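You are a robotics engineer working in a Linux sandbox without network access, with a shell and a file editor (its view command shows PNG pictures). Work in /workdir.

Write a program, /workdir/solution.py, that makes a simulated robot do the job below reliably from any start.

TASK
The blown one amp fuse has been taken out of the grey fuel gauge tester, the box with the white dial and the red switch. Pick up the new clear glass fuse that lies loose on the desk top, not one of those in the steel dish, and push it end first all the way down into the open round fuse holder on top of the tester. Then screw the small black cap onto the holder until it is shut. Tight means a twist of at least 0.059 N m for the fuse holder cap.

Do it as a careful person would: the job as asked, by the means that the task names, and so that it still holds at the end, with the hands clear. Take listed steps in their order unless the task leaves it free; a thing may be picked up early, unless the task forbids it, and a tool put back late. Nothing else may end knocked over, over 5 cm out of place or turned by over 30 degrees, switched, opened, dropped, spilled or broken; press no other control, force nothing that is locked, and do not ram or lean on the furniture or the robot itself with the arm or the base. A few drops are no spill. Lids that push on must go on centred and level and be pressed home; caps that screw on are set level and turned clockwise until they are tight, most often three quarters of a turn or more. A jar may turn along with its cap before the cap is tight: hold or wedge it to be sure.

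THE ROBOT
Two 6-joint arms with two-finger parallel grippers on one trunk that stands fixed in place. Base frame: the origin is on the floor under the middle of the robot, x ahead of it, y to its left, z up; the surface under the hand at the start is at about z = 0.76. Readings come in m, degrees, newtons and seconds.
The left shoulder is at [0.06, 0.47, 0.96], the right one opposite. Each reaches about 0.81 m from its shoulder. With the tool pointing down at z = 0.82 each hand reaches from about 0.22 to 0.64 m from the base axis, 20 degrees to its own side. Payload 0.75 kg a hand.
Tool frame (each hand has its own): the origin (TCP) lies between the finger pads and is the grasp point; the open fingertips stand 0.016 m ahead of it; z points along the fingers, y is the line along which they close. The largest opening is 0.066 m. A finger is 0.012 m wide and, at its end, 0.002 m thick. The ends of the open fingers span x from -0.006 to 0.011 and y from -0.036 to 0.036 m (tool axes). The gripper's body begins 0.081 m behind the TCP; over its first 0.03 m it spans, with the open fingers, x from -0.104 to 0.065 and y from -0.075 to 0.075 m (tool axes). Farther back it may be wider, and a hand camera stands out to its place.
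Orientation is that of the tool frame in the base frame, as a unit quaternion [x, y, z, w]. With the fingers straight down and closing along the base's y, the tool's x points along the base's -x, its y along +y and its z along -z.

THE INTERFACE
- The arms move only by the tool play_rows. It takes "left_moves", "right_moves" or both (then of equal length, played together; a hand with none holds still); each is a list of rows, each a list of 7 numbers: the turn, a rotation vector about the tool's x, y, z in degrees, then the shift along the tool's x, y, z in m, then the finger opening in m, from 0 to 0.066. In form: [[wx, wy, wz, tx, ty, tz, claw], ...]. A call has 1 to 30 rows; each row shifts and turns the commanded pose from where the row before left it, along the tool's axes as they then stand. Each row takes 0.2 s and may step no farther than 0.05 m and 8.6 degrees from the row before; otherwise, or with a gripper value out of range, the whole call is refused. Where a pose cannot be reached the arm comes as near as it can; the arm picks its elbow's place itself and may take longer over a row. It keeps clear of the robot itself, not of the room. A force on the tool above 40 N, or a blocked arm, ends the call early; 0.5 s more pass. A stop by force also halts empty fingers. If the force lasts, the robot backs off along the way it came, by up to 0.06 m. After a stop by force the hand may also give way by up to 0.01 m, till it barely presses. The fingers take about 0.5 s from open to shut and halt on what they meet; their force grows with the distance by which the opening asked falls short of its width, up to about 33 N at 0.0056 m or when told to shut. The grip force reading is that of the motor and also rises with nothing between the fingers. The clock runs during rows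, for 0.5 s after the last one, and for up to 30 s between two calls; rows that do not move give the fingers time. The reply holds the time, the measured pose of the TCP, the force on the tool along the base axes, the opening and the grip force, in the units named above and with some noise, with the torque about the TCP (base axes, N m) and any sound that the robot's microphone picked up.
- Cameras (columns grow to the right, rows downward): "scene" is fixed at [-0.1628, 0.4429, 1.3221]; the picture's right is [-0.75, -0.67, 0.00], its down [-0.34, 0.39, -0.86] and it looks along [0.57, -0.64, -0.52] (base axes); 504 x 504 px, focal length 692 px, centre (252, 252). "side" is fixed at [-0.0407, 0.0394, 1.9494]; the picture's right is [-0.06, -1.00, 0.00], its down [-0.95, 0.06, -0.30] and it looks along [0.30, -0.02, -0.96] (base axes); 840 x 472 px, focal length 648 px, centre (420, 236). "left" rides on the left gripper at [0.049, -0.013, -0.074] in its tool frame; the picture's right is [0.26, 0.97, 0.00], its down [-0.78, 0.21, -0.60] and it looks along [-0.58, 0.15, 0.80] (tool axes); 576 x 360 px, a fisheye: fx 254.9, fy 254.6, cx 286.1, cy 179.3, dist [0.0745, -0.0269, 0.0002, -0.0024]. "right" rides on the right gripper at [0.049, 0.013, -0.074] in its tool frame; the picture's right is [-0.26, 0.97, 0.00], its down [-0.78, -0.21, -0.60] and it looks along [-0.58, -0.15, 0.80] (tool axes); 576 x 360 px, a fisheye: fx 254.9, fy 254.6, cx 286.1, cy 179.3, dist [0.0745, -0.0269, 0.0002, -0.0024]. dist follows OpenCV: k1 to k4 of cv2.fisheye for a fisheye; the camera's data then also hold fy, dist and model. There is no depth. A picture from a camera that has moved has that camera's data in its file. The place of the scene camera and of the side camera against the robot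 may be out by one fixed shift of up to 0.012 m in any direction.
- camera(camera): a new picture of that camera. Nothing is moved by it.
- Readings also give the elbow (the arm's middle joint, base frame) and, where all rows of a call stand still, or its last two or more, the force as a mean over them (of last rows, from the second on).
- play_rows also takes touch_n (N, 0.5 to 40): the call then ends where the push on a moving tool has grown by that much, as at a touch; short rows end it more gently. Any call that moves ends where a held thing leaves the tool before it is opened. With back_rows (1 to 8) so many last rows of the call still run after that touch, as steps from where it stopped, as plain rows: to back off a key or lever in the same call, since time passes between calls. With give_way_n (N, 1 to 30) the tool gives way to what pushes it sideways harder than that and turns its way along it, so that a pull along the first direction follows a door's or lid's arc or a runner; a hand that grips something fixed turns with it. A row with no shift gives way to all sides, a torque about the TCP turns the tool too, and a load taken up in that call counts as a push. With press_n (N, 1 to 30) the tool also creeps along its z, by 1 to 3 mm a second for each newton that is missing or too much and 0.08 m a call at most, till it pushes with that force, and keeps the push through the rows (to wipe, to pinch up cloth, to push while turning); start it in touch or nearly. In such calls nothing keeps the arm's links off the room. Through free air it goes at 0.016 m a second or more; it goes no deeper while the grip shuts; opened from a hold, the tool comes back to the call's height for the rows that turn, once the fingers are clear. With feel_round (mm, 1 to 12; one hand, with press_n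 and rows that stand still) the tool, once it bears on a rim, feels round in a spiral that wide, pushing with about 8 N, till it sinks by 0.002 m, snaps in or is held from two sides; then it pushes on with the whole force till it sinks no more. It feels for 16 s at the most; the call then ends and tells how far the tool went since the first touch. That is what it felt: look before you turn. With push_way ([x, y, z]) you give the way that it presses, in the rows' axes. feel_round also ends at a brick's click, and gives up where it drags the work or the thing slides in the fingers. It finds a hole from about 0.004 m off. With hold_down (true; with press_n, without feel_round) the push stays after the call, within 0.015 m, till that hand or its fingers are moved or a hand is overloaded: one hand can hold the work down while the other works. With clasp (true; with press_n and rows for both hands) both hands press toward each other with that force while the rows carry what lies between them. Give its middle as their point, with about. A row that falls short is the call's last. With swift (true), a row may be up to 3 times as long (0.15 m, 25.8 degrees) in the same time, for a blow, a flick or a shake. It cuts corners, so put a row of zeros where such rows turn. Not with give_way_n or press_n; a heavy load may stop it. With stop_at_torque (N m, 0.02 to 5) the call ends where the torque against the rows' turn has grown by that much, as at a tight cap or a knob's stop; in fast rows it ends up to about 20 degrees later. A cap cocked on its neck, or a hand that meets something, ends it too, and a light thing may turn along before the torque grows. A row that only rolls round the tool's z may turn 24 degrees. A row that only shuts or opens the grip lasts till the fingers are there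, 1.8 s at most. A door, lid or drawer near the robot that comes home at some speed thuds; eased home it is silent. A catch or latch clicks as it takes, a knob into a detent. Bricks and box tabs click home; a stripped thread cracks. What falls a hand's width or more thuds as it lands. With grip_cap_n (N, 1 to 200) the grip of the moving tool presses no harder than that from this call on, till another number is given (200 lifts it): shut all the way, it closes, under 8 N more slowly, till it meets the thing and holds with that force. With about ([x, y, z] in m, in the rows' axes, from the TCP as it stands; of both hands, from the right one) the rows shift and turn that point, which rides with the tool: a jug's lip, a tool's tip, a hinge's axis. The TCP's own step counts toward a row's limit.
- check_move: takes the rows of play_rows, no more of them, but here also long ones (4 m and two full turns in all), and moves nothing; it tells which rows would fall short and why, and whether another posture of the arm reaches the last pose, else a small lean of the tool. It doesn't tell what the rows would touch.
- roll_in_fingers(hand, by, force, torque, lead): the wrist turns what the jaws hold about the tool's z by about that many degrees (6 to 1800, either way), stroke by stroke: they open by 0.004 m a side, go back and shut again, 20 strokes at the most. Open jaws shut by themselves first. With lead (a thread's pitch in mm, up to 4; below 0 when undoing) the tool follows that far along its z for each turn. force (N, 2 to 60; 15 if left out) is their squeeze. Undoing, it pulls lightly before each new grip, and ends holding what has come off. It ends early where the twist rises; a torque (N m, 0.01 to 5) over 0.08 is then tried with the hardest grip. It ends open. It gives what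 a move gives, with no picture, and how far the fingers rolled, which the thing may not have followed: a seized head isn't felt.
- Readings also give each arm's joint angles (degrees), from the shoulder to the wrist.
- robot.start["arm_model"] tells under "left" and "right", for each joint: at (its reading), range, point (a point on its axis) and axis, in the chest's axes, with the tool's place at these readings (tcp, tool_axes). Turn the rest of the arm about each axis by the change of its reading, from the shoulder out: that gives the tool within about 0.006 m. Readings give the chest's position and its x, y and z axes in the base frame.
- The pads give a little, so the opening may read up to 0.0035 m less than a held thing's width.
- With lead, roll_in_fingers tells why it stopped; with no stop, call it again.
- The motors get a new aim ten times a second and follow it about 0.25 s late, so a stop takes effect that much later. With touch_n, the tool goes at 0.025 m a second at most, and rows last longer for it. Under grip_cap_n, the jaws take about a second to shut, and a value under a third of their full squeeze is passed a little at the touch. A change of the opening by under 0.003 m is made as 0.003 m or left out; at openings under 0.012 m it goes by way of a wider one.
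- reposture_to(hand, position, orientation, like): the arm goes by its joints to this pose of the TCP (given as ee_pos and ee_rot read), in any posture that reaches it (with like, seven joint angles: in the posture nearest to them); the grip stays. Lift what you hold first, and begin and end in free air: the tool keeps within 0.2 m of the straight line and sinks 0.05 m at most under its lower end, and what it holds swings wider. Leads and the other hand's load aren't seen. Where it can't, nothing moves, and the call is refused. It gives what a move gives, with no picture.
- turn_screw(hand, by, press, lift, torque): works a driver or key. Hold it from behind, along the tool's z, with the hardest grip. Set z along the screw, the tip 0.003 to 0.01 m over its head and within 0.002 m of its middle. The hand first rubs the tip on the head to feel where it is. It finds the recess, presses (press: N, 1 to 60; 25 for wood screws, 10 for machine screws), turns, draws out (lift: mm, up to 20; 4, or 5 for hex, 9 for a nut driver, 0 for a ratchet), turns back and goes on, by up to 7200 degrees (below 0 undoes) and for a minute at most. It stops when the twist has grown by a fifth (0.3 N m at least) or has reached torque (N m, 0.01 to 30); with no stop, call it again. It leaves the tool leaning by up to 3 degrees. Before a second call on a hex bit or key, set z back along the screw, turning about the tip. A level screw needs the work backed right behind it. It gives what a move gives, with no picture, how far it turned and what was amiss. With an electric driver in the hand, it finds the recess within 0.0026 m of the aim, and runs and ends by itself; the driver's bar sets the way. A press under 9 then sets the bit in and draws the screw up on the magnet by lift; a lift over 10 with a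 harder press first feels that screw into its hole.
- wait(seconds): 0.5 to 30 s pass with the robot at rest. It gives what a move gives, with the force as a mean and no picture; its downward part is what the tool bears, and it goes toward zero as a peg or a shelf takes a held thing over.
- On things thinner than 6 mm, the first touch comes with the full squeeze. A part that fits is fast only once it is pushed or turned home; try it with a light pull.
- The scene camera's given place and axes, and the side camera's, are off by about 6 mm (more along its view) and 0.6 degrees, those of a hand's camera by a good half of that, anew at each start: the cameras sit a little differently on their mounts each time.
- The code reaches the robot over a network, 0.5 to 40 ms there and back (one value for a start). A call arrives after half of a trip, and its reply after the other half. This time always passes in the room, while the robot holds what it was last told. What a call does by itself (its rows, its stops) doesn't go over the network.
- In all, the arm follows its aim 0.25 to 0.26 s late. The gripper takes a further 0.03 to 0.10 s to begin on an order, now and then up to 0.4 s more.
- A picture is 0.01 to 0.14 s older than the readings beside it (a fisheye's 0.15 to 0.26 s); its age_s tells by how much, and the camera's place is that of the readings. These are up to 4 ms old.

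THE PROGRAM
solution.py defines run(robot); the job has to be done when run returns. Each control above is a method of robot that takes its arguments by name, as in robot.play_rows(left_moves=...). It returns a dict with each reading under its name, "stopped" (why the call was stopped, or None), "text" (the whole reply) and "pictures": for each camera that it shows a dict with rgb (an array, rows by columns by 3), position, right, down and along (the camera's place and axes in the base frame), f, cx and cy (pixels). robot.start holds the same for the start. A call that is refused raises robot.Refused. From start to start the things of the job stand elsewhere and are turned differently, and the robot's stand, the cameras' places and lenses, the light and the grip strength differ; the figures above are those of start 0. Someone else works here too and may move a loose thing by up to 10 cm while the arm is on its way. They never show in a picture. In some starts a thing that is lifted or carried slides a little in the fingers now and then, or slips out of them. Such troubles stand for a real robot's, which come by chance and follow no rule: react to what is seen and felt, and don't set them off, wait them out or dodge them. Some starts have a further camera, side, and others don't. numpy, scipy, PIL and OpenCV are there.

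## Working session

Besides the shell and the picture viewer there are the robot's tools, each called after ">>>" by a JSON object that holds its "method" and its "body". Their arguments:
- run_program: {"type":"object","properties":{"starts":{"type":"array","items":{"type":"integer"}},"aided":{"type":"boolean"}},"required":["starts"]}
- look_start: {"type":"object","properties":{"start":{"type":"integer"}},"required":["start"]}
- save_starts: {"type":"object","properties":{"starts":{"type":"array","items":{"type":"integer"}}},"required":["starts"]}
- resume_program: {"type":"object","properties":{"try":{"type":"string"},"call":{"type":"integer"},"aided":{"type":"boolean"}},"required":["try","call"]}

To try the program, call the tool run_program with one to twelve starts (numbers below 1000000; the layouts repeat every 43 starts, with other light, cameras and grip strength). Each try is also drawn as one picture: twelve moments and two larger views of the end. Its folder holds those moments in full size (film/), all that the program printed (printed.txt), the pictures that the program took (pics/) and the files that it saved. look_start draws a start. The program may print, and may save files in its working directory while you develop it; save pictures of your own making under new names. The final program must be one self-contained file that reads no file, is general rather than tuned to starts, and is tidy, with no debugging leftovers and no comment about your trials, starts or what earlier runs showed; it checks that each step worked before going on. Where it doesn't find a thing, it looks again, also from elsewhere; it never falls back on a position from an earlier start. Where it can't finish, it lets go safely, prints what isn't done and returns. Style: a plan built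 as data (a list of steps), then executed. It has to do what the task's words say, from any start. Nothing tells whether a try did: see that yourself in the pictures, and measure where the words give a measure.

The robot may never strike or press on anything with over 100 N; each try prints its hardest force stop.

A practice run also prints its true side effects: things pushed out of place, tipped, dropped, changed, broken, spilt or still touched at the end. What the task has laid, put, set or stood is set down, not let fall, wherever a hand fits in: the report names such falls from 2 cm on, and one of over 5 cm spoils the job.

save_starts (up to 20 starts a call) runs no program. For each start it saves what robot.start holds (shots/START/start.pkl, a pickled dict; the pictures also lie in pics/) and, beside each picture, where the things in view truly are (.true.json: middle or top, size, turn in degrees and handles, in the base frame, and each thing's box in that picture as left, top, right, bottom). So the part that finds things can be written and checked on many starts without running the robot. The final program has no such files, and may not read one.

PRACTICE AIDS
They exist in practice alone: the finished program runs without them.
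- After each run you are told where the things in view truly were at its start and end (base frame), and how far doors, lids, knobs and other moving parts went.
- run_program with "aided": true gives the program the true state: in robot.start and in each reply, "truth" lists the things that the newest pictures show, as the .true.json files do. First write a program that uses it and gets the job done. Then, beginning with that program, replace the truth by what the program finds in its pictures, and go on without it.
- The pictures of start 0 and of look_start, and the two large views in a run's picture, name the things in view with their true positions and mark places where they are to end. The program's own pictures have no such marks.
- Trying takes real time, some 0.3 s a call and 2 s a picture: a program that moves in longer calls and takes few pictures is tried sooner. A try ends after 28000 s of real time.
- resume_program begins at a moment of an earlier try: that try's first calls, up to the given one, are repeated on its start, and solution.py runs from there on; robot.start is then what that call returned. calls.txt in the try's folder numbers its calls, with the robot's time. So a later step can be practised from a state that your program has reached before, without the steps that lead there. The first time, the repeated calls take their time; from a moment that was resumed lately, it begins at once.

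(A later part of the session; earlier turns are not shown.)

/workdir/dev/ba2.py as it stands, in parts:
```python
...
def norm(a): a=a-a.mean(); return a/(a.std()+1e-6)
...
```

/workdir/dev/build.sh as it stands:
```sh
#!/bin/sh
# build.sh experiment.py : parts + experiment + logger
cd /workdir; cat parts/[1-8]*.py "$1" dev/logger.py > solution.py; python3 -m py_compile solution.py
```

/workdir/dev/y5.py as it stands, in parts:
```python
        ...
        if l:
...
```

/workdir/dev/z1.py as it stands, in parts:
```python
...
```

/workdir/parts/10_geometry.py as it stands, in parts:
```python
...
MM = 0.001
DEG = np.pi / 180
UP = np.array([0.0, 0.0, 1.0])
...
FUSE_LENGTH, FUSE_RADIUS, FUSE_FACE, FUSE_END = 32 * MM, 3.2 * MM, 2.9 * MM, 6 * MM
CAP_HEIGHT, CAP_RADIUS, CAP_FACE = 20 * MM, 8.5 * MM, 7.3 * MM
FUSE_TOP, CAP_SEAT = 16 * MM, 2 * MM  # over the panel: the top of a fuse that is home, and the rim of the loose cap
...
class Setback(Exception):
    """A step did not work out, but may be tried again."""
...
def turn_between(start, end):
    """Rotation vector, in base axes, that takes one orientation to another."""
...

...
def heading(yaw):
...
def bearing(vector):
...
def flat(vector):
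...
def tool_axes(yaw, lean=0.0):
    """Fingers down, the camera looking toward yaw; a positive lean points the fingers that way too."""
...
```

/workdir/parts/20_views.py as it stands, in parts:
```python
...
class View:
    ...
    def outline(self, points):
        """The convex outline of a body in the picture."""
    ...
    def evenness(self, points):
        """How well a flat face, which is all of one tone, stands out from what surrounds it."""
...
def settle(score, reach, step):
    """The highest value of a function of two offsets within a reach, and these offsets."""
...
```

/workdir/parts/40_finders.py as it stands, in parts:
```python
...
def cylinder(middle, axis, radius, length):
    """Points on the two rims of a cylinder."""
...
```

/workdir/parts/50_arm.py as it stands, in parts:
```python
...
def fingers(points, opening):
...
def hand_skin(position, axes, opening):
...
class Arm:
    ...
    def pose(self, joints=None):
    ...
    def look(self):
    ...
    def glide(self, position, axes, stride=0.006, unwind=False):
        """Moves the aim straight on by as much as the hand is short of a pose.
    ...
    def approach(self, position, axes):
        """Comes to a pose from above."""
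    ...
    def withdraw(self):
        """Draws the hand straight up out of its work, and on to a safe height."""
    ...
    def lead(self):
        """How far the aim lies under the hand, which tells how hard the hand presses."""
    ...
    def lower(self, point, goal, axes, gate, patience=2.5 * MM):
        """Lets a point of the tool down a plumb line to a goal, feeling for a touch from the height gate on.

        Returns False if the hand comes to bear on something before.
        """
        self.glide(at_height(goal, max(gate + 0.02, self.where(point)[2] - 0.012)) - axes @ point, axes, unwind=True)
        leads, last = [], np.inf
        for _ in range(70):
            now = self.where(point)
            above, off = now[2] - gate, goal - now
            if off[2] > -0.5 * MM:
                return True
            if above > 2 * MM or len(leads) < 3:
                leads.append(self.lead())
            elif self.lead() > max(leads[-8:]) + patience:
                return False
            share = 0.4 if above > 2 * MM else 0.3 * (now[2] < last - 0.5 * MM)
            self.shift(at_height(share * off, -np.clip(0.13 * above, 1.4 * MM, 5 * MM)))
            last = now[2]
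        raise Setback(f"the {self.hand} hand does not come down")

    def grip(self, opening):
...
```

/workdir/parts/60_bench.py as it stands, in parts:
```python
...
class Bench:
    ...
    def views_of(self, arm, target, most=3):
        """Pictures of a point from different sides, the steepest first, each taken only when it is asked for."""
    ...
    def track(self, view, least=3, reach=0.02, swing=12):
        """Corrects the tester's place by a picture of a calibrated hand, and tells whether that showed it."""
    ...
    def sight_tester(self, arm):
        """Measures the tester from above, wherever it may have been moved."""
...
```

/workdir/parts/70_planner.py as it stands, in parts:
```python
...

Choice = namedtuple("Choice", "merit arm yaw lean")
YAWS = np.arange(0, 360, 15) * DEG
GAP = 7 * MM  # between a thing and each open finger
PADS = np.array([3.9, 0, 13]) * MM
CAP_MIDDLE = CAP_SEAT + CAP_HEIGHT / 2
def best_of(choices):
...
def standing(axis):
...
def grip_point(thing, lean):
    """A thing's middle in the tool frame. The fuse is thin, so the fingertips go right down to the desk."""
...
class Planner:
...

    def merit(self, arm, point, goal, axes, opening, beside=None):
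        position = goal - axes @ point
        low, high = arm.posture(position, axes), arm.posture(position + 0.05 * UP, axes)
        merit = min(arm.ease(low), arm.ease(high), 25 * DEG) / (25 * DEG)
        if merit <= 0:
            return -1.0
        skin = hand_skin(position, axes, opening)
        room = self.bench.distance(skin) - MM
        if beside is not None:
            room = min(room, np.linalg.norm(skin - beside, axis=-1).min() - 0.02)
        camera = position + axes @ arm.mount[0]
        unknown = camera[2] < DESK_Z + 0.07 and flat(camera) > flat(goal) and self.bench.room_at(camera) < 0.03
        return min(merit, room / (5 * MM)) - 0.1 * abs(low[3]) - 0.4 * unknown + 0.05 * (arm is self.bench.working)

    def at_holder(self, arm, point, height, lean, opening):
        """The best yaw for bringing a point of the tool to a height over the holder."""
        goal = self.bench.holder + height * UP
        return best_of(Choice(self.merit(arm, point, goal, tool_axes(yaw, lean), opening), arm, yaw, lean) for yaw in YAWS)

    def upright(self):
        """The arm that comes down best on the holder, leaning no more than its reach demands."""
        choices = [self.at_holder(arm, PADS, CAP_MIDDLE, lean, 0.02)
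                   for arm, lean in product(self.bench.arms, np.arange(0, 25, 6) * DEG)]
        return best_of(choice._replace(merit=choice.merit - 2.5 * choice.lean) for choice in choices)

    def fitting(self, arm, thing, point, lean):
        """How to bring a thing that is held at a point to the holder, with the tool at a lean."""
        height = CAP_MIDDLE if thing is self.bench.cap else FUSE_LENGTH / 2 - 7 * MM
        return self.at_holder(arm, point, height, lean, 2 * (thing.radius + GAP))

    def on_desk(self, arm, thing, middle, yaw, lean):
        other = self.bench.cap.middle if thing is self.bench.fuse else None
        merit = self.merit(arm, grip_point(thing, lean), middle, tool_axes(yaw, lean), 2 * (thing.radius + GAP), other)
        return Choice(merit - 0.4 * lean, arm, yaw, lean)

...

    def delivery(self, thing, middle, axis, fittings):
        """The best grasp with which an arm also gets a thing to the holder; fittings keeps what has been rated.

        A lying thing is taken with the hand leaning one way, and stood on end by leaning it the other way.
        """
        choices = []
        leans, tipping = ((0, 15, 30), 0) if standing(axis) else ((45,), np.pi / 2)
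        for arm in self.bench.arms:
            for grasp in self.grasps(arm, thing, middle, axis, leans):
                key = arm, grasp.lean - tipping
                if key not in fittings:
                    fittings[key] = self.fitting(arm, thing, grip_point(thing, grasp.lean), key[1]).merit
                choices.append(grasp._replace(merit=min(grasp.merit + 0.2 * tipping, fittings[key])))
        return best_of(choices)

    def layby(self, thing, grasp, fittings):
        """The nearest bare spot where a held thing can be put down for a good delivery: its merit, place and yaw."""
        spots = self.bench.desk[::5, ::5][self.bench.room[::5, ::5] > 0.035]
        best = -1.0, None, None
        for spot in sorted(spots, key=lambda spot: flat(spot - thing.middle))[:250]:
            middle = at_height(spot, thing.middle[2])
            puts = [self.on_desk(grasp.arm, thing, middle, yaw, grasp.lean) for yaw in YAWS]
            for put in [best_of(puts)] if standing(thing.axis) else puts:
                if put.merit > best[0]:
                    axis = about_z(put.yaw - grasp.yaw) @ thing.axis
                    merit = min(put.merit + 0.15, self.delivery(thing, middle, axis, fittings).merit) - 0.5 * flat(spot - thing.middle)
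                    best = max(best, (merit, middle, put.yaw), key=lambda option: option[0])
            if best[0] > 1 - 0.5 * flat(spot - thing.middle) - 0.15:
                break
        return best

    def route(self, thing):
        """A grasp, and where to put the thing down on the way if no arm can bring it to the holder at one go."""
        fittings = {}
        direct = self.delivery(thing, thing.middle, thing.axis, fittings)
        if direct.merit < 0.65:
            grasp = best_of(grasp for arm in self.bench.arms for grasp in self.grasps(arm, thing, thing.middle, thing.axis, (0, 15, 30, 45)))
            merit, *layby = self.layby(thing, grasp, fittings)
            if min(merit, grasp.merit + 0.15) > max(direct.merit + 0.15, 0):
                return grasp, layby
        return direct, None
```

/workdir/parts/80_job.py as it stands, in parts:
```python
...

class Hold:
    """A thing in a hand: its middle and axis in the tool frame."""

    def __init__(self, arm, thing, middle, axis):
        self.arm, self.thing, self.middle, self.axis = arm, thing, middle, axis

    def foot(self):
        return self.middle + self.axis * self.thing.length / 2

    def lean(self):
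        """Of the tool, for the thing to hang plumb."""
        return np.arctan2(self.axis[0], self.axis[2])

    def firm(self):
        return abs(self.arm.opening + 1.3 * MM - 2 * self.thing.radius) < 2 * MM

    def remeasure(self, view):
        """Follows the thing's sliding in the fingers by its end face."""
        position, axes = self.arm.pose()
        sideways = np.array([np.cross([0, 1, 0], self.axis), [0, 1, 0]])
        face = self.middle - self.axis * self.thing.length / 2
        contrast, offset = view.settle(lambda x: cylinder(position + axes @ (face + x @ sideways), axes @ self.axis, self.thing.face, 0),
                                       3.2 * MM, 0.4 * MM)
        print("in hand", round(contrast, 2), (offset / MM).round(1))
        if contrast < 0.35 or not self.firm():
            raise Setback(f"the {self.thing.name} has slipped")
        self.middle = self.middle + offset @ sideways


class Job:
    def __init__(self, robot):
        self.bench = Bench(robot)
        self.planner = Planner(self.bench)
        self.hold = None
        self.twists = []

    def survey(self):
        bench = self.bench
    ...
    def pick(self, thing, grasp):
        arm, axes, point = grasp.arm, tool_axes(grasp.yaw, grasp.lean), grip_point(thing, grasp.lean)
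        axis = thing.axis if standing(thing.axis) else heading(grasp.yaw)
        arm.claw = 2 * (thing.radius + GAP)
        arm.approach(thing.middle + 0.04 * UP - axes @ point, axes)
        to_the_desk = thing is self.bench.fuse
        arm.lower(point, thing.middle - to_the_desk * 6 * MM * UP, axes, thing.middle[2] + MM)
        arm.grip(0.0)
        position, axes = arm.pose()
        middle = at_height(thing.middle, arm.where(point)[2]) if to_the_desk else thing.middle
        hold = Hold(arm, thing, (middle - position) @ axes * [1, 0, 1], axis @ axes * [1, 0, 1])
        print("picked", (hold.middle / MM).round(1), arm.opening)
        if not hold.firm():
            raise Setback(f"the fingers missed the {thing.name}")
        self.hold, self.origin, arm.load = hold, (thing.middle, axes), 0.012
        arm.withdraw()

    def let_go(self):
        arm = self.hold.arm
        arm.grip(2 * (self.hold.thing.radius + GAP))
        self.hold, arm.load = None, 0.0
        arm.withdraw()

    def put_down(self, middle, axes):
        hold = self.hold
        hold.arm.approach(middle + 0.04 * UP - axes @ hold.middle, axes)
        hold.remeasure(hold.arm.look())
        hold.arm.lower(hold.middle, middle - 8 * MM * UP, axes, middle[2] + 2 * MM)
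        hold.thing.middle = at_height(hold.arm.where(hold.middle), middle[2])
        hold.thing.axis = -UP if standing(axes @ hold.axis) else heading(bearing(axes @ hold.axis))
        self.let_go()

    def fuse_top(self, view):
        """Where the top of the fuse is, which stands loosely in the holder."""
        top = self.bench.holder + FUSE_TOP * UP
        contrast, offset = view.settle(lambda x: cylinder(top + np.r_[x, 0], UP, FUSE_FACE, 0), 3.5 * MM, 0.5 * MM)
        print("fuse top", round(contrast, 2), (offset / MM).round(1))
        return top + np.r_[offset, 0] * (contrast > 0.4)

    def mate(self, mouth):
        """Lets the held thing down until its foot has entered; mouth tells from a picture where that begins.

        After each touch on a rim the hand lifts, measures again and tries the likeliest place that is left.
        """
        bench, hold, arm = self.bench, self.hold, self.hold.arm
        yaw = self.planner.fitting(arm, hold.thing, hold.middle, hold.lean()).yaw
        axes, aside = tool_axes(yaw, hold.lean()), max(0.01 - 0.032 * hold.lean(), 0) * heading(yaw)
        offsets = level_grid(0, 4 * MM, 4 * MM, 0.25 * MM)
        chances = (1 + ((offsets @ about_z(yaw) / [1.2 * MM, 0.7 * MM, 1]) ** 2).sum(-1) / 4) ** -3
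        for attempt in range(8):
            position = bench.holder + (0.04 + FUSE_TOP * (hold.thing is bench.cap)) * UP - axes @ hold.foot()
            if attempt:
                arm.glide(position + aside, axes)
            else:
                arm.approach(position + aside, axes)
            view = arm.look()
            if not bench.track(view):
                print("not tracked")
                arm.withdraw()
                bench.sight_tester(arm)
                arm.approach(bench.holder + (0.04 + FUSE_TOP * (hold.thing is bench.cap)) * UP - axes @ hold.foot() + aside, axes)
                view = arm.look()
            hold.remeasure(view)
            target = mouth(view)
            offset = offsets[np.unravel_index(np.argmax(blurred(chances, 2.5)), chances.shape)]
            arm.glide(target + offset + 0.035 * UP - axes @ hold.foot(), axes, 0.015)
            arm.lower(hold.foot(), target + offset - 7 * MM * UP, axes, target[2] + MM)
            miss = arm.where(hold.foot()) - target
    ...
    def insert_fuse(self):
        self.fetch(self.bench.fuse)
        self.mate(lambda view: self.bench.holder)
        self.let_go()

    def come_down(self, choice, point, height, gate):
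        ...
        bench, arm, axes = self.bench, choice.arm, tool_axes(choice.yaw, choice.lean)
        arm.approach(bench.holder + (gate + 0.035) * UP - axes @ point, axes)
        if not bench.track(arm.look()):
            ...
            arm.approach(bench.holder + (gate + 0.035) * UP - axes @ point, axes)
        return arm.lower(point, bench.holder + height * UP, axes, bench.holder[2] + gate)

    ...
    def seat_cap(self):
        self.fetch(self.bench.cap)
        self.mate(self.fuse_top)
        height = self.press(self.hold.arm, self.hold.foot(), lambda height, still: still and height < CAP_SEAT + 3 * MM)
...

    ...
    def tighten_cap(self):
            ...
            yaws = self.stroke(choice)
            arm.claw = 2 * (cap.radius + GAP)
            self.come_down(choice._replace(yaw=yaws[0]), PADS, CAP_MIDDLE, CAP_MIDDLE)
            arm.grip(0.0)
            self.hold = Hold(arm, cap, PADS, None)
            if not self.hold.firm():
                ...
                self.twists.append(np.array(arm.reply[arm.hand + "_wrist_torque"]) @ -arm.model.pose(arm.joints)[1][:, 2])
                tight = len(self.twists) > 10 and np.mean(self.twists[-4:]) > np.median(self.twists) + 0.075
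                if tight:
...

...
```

View /workdir/view/a.png

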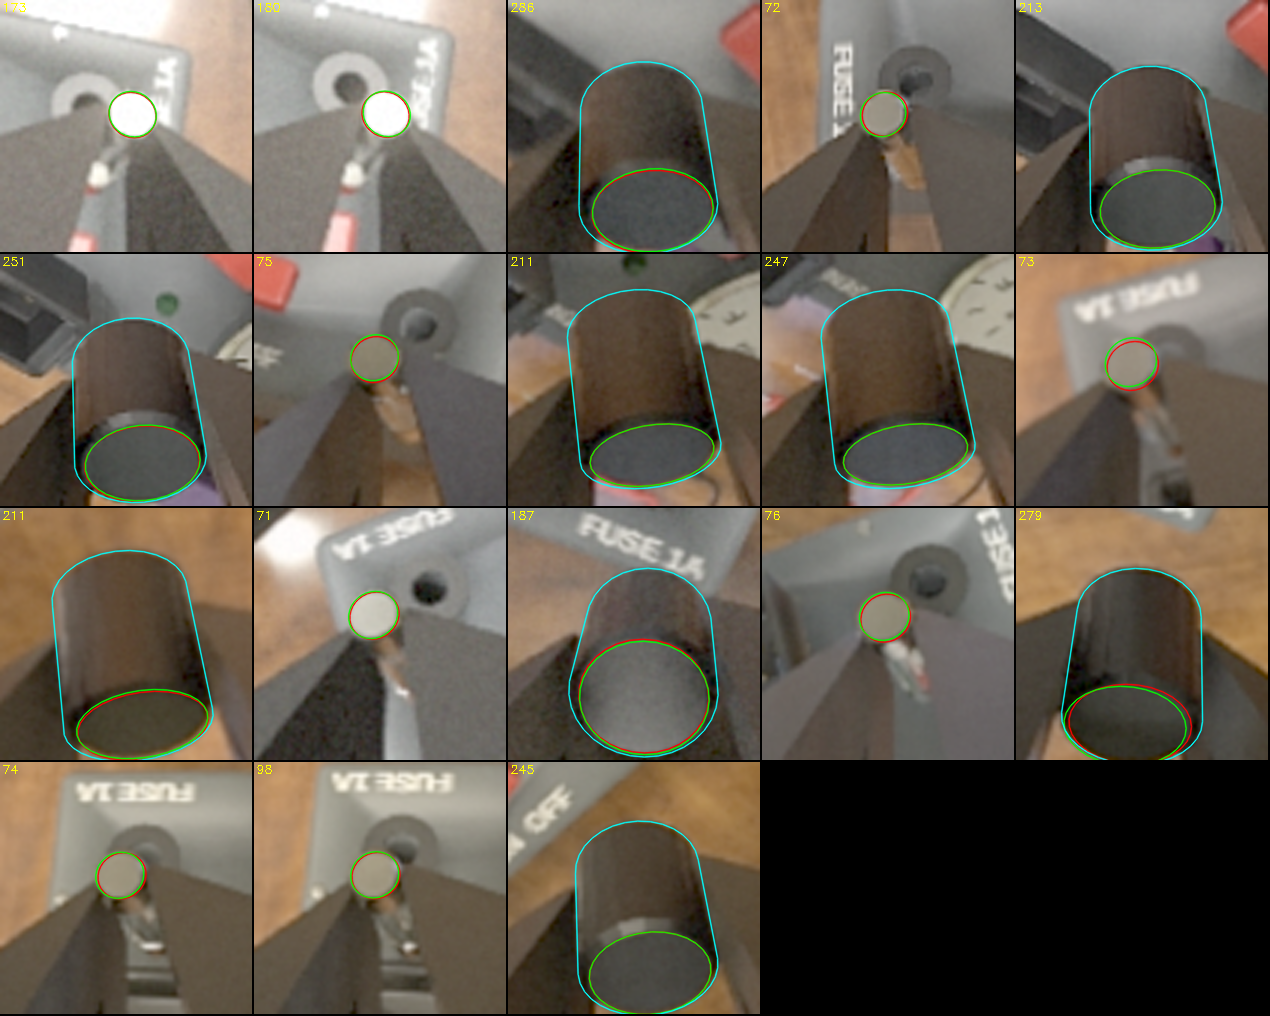

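```bash
cd /workdir && cat > dev/ed.py <<'EOF'
def sub(path, old, new, count=1):
    path='/workdir/parts/'+[f for f in __import__('os').listdir('/workdir/parts') if f.startswith(path)][0]
    s=open(path).read(); assert s.count(old)>=1, (path, old); open(path,'w').write(s.replace(old,new,count))
def between(path, a, b, new):
    path='/workdir/parts/'+[f for f in __import__('os').listdir('/workdir/parts') if f.startswith(path)][0]
    s=open(path).read(); i=s.index(a); j=s.index(b,i); open(path,'w').write(s[:i]+new+s[j:])
EOF
python3 - <<'EOF'
exec(open('/workdir/dev/ed.py').read())
# planner: endwise grasp
sub('70','Choice = namedtuple("Choice", "merit arm yaw lean")','Choice = namedtuple("Choice", "merit arm yaw lean width")')
sub('70','''    def merit(self, arm, point, goal, axes, opening, beside=None):''','''    def merit(self, arm, point, goal, axes, width, beside=None):''')
sub('70','skin = hand_skin(position, axes, opening)','skin = hand_skin(position, axes, width + 2 * GAP)')
sub('70','def at_holder(self, arm, point, height, lean, opening):','def at_holder(self, arm, point, height, lean, width):')
sub('70','return best_of(Choice(self.merit(arm, point, goal, tool_axes(yaw, lean), opening), arm, yaw, lean) for yaw in YAWS)',
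 'return best_of(Choice(self.merit(arm, point, goal, tool_axes(yaw, lean), width), arm, yaw, lean, width) for yaw in YAWS)')
sub('70','self.at_holder(arm, PADS, CAP_MIDDLE, lean, 0.02)','self.at_holder(arm, PADS, CAP_MIDDLE, lean, 2 * CAP_RADIUS)')
sub('70','return self.at_holder(arm, point, height, lean, 2 * (thing.radius + GAP))','return self.at_holder(arm, point, height, lean, 2 * thing.radius)')
between('70','    def on_desk(','    def delivery(','''    def on_desk(self, arm, thing, middle, yaw, lean, width):
        other = self.bench.cap.middle if thing is self.bench.fuse else None
        merit = self.merit(arm, grip_point(thing, lean), middle, tool_axes(yaw, lean), width, other)
        return Choice(merit - 0.4 * lean, arm, yaw, lean, width)

    def grasps(self, arm, thing, middle, axis, leans, endwise=False):
        """Ways to take a thing by its sides, or a lying one by its ends."""
        yaws = YAWS[::2] if standing(axis) else bearing(axis) + np.array([0, np.pi]) + endwise * np.pi / 2
        width = thing.length if endwise else 2 * thing.radius
        return [self.on_desk(arm, thing, middle, yaw, lean * DEG, width) for yaw, lean in product(yaws, leans)]

''')
sub('70','self.on_desk(grasp.arm, thing, middle, yaw, grasp.lean) for','self.on_desk(grasp.arm, thing, middle, yaw, grasp.lean, grasp.width) for')
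sub('70','''            grasp = best_of(grasp for arm in self.bench.arms for grasp in self.grasps(arm, thing, thing.middle, thing.axis, (0, 15, 30, 45)))
''','''            ways = [((0, 15, 30, 45), False)] + [((0, 15), True)] * (not standing(thing.axis))
            grasp = best_of(grasp for arm, way in product(self.bench.arms, ways)
                            for grasp in self.grasps(arm, thing, thing.middle, thing.axis, *way))
''')
# arm: guard against an early touch
sub('50','''            if above > 2 * MM or len(leads) < 3:
                leads.append(self.lead())
''','''            if len(leads) > 3 and self.lead() > np.median(leads) + 4 * patience:
                return False
            if above > 2 * MM or len(leads) < 3:
                leads.append(self.lead())
''')
between('80','class Hold:','class Job:','''class Hold:
    """A thing in a hand: its middle and axis in the tool frame, and its width between the fingers."""

    def __init__(self, arm, thing, middle, axis, width):
        self.arm, self.thing, self.middle, self.axis, self.width = arm, thing, middle, axis, width

    def foot(self):
        return self.middle + self.axis * self.thing.length / 2

    def lean(self):
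        """Of the tool, for the thing to hang plumb."""
        return np.arctan2(self.axis[0], self.axis[2])

    def firm(self):
        return abs(self.arm.opening + 1.3 * MM - self.width) < 2 * MM

    def remeasure(self, view):
        """Follows the thing's sliding in the fingers: the fuse by its end face, the cap also by its outline."""
        thing, (position, axes) = self.thing, self.arm.pose()
        sideways, axis = np.array([np.cross([0, 1, 0], self.axis), [0, 1, 0]]), axes @ self.axis

        def score(offset):
            middle = position + axes @ (self.middle + offset @ sideways)
            face = cylinder(middle - axis * thing.length / 2, axis, thing.face, 0)
            body = cylinder(middle + 0.6 * MM * axis, axis, thing.radius, thing.length - 1.2 * MM)
            return (view.contrast(face) + (view.evenness(face) if thing.name == "fuse" else view.contrast(body))) / 2

        contrast, offset = settle(score, (7 * MM, 1.5 * MM), 0.5 * MM)
        print("in hand", round(contrast, 2), (offset / MM).round(1))
        if contrast < 0.4 or not self.firm():
            raise Setback(f"the {thing.name} has slipped")
        self.middle = self.middle + offset @ sideways


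''')
between('80','        axis = thing.axis if standing(thing.axis)','        arm.approach(thing.middle','''        axis = -thing.axis if thing.axis @ heading(grasp.yaw) < 0 else thing.axis
        arm.claw = grasp.width + 2 * GAP
''')
sub('80','hold = Hold(arm, thing, (middle - position) @ axes * [1, 0, 1], axis @ axes * [1, 0, 1])',
'''along = axis @ axes * ([0, 1, 0] if grasp.width == thing.length else [1, 0, 1])
        hold = Hold(arm, thing, (middle - position) @ axes * [1, 0, 1], along / np.linalg.norm(along), grasp.width)''')
sub('80','''        self.hold, self.origin, arm.load = hold, (thing.middle, axes), 0.012
''','''        self.hold, self.origin, arm.load = hold, (thing.middle, axes), 0.012
        arm.look()
''')
sub('80','arm.grip(2 * (self.hold.thing.radius + GAP))','arm.grip(self.hold.width + 2 * GAP)')
sub('80','        hold.remeasure(hold.arm.look())\n','        hold.arm.look()\n')
between('80','    def fuse_top(','    def mate(','''    def fuse_lean(self):
        """How far the top of the fuse, which stands loosely in the holder, is off the holder's axis."""
        bench = self.bench
        for view in bench.views_of(bench.working, bench.holder):
            if bench.track(view, 3, 0.05, 20):
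                def score(offset):
                    face = cylinder(bench.holder + np.r_[offset, FUSE_TOP], UP, FUSE_FACE, 0)
                    return (view.contrast(face) + view.evenness(face)) / 2

                contrast, offset = settle(score, 4.5 * MM, 0.5 * MM)
                print("fuse top", round(contrast, 2), (offset / MM).round(1))
                if contrast > 0.6:
                    return np.r_[offset, FUSE_TOP]
        return FUSE_TOP * UP

''')
between('80','        for attempt in range(8):','            offset = offsets[','''        for attempt in range(8):
            opening = mouth()
            self.hover(arm, hold.foot(), axes, aside + (opening[2] + 0.04) * UP)
            hold.remeasure(self.view)
            target = bench.holder + opening
''')
sub('80','''mouth tells from a picture where that begins.''','''mouth tells where, from the holder, that begins.''')
sub('80','self.mate(lambda view: self.bench.holder)','self.mate(lambda: np.zeros(3))')
sub('80','self.mate(self.fuse_top)','self.mate(self.fuse_lean)')
sub('80','''            self.hover(arm, hold.foot(), axes, aside + (opening[2] + 0.04) * UP)
            hold.remeasure(self.view)
''','''            hold.remeasure(self.hover(arm, hold.foot(), axes, aside + (opening[2] + 0.04) * UP))
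''')
sub('80','''    def mate(self, mouth):''','''    def hover(self, arm, point, axes, offset):
        """Brings a point of the tool to an offset from the holder, measures the tester from there, returns the picture."""
        bench = self.bench
        for last in (False, True):
            position = bench.holder + offset - axes @ point
            if flat(position - arm.pose()[0]) < 0.015 and np.linalg.norm(turn_between(axes, arm.pose()[1])) < 5 * DEG:
                arm.glide(position, axes)
            else:
                arm.approach(position, axes)
            view = arm.look()
            if bench.track(view) or last:
                return view
            print("not tracked")
            arm.withdraw()
            bench.sight_tester(arm)

    def mate(self, mouth):''')
between('80','        arm.approach(bench.holder + (gate + 0.035)','        return arm.lower(point, bench.holder + height','''        self.hover(arm, point, axes, (gate + 0.035) * UP)
''')
sub('80','self.hold = Hold(arm, cap, PADS, None)','self.hold = Hold(arm, cap, PADS, None, choice.width)')
sub('80','arm.claw = 2 * (cap.radius + GAP)','arm.claw = choice.width + 2 * GAP')
sub('80','tight = len(self.twists) > 10 and np.mean(self.twists[-4:]) > np.median(self.twists) + 0.075','tight = len(self.twists) > 10 and np.mean(self.twists[-4:]) > np.median(self.twists) + 0.115')
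EOF
sed -i 's/^        c,off=v.settle.*$//' dev/z1.py; dev/build.sh /dev/null; python3 dev/y5.py 10 26 11 22 0 1 7 8 9
```

```text
10 | fuse r m0.87 yaw  90 lean 15 -> (0.44,-0.09) yaw  15 r m0.73 yaw 105 lean 45 1s | cap r m0.54 yaw   0 lean 30 2s | up l m1.00 lean0 stroke330
26 | fuse l m1.00 yaw 315 lean  0 -> (0.36,0.23) yaw 345 l m0.93 yaw  75 lean 45 0s | cap l m1.00 yaw   0 lean  0 0s | up l m1.00 lean0 stroke325
11 | fuse r m1.00 yaw  90 lean  0 -> (0.38,-0.13) yaw  15 r m0.88 yaw 105 lean 45 0s | cap r m0.89 yaw  30 lean 15 0s | up l m1.00 lean0 stroke325
22 | fuse r m0.61 yaw  90 lean 15 -> (0.32,-0.01) yaw  75 l m0.88 yaw -15 lean 45 0s | cap r m0.64 yaw  60 lean 30 2s | up l m0.74 lean0 stroke325
 0 | fuse r m1.00 yaw 270 lean  0 -> (0.26,-0.11) yaw 165 l m0.75 yaw-105 lean 45 3s | cap r m0.88 yaw  60 lean 15 0s | up l m1.00 lean0 stroke330
 1 | fuse r m0.66 yaw   0 lean 45 0s | cap r m0.88 yaw  60 lean 15 -> (0.30,-0.03) yaw  60 l m0.89 yaw 300 lean 15 2s | up l m1.00 lean0 stroke325
 7 | fuse r m0.80 yaw   0 lean 45 0s | cap r m0.72 yaw  90 lean 30 0s | up l m0.82 lean0 stroke330
 8 | fuse r m1.00 yaw 270 lean  0 -> (0.34,-0.07) yaw  60 l m0.77 yaw 330 lean 45 2s | cap r m0.88 yaw  60 lean 15 0s | up l m1.00 lean0 stroke330
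 9 | fuse r m1.00 yaw 180 lean  0 -> (0.32,-0.03) yaw 345 l m0.86 yaw 345 lean 45 2s | cap r m0.89 yaw  30 lean 15 -> (0.32,-0.03) yaw  60 l m0.83 yaw 270 lean 15 3s | up l m1.00 lean0 stroke325
```

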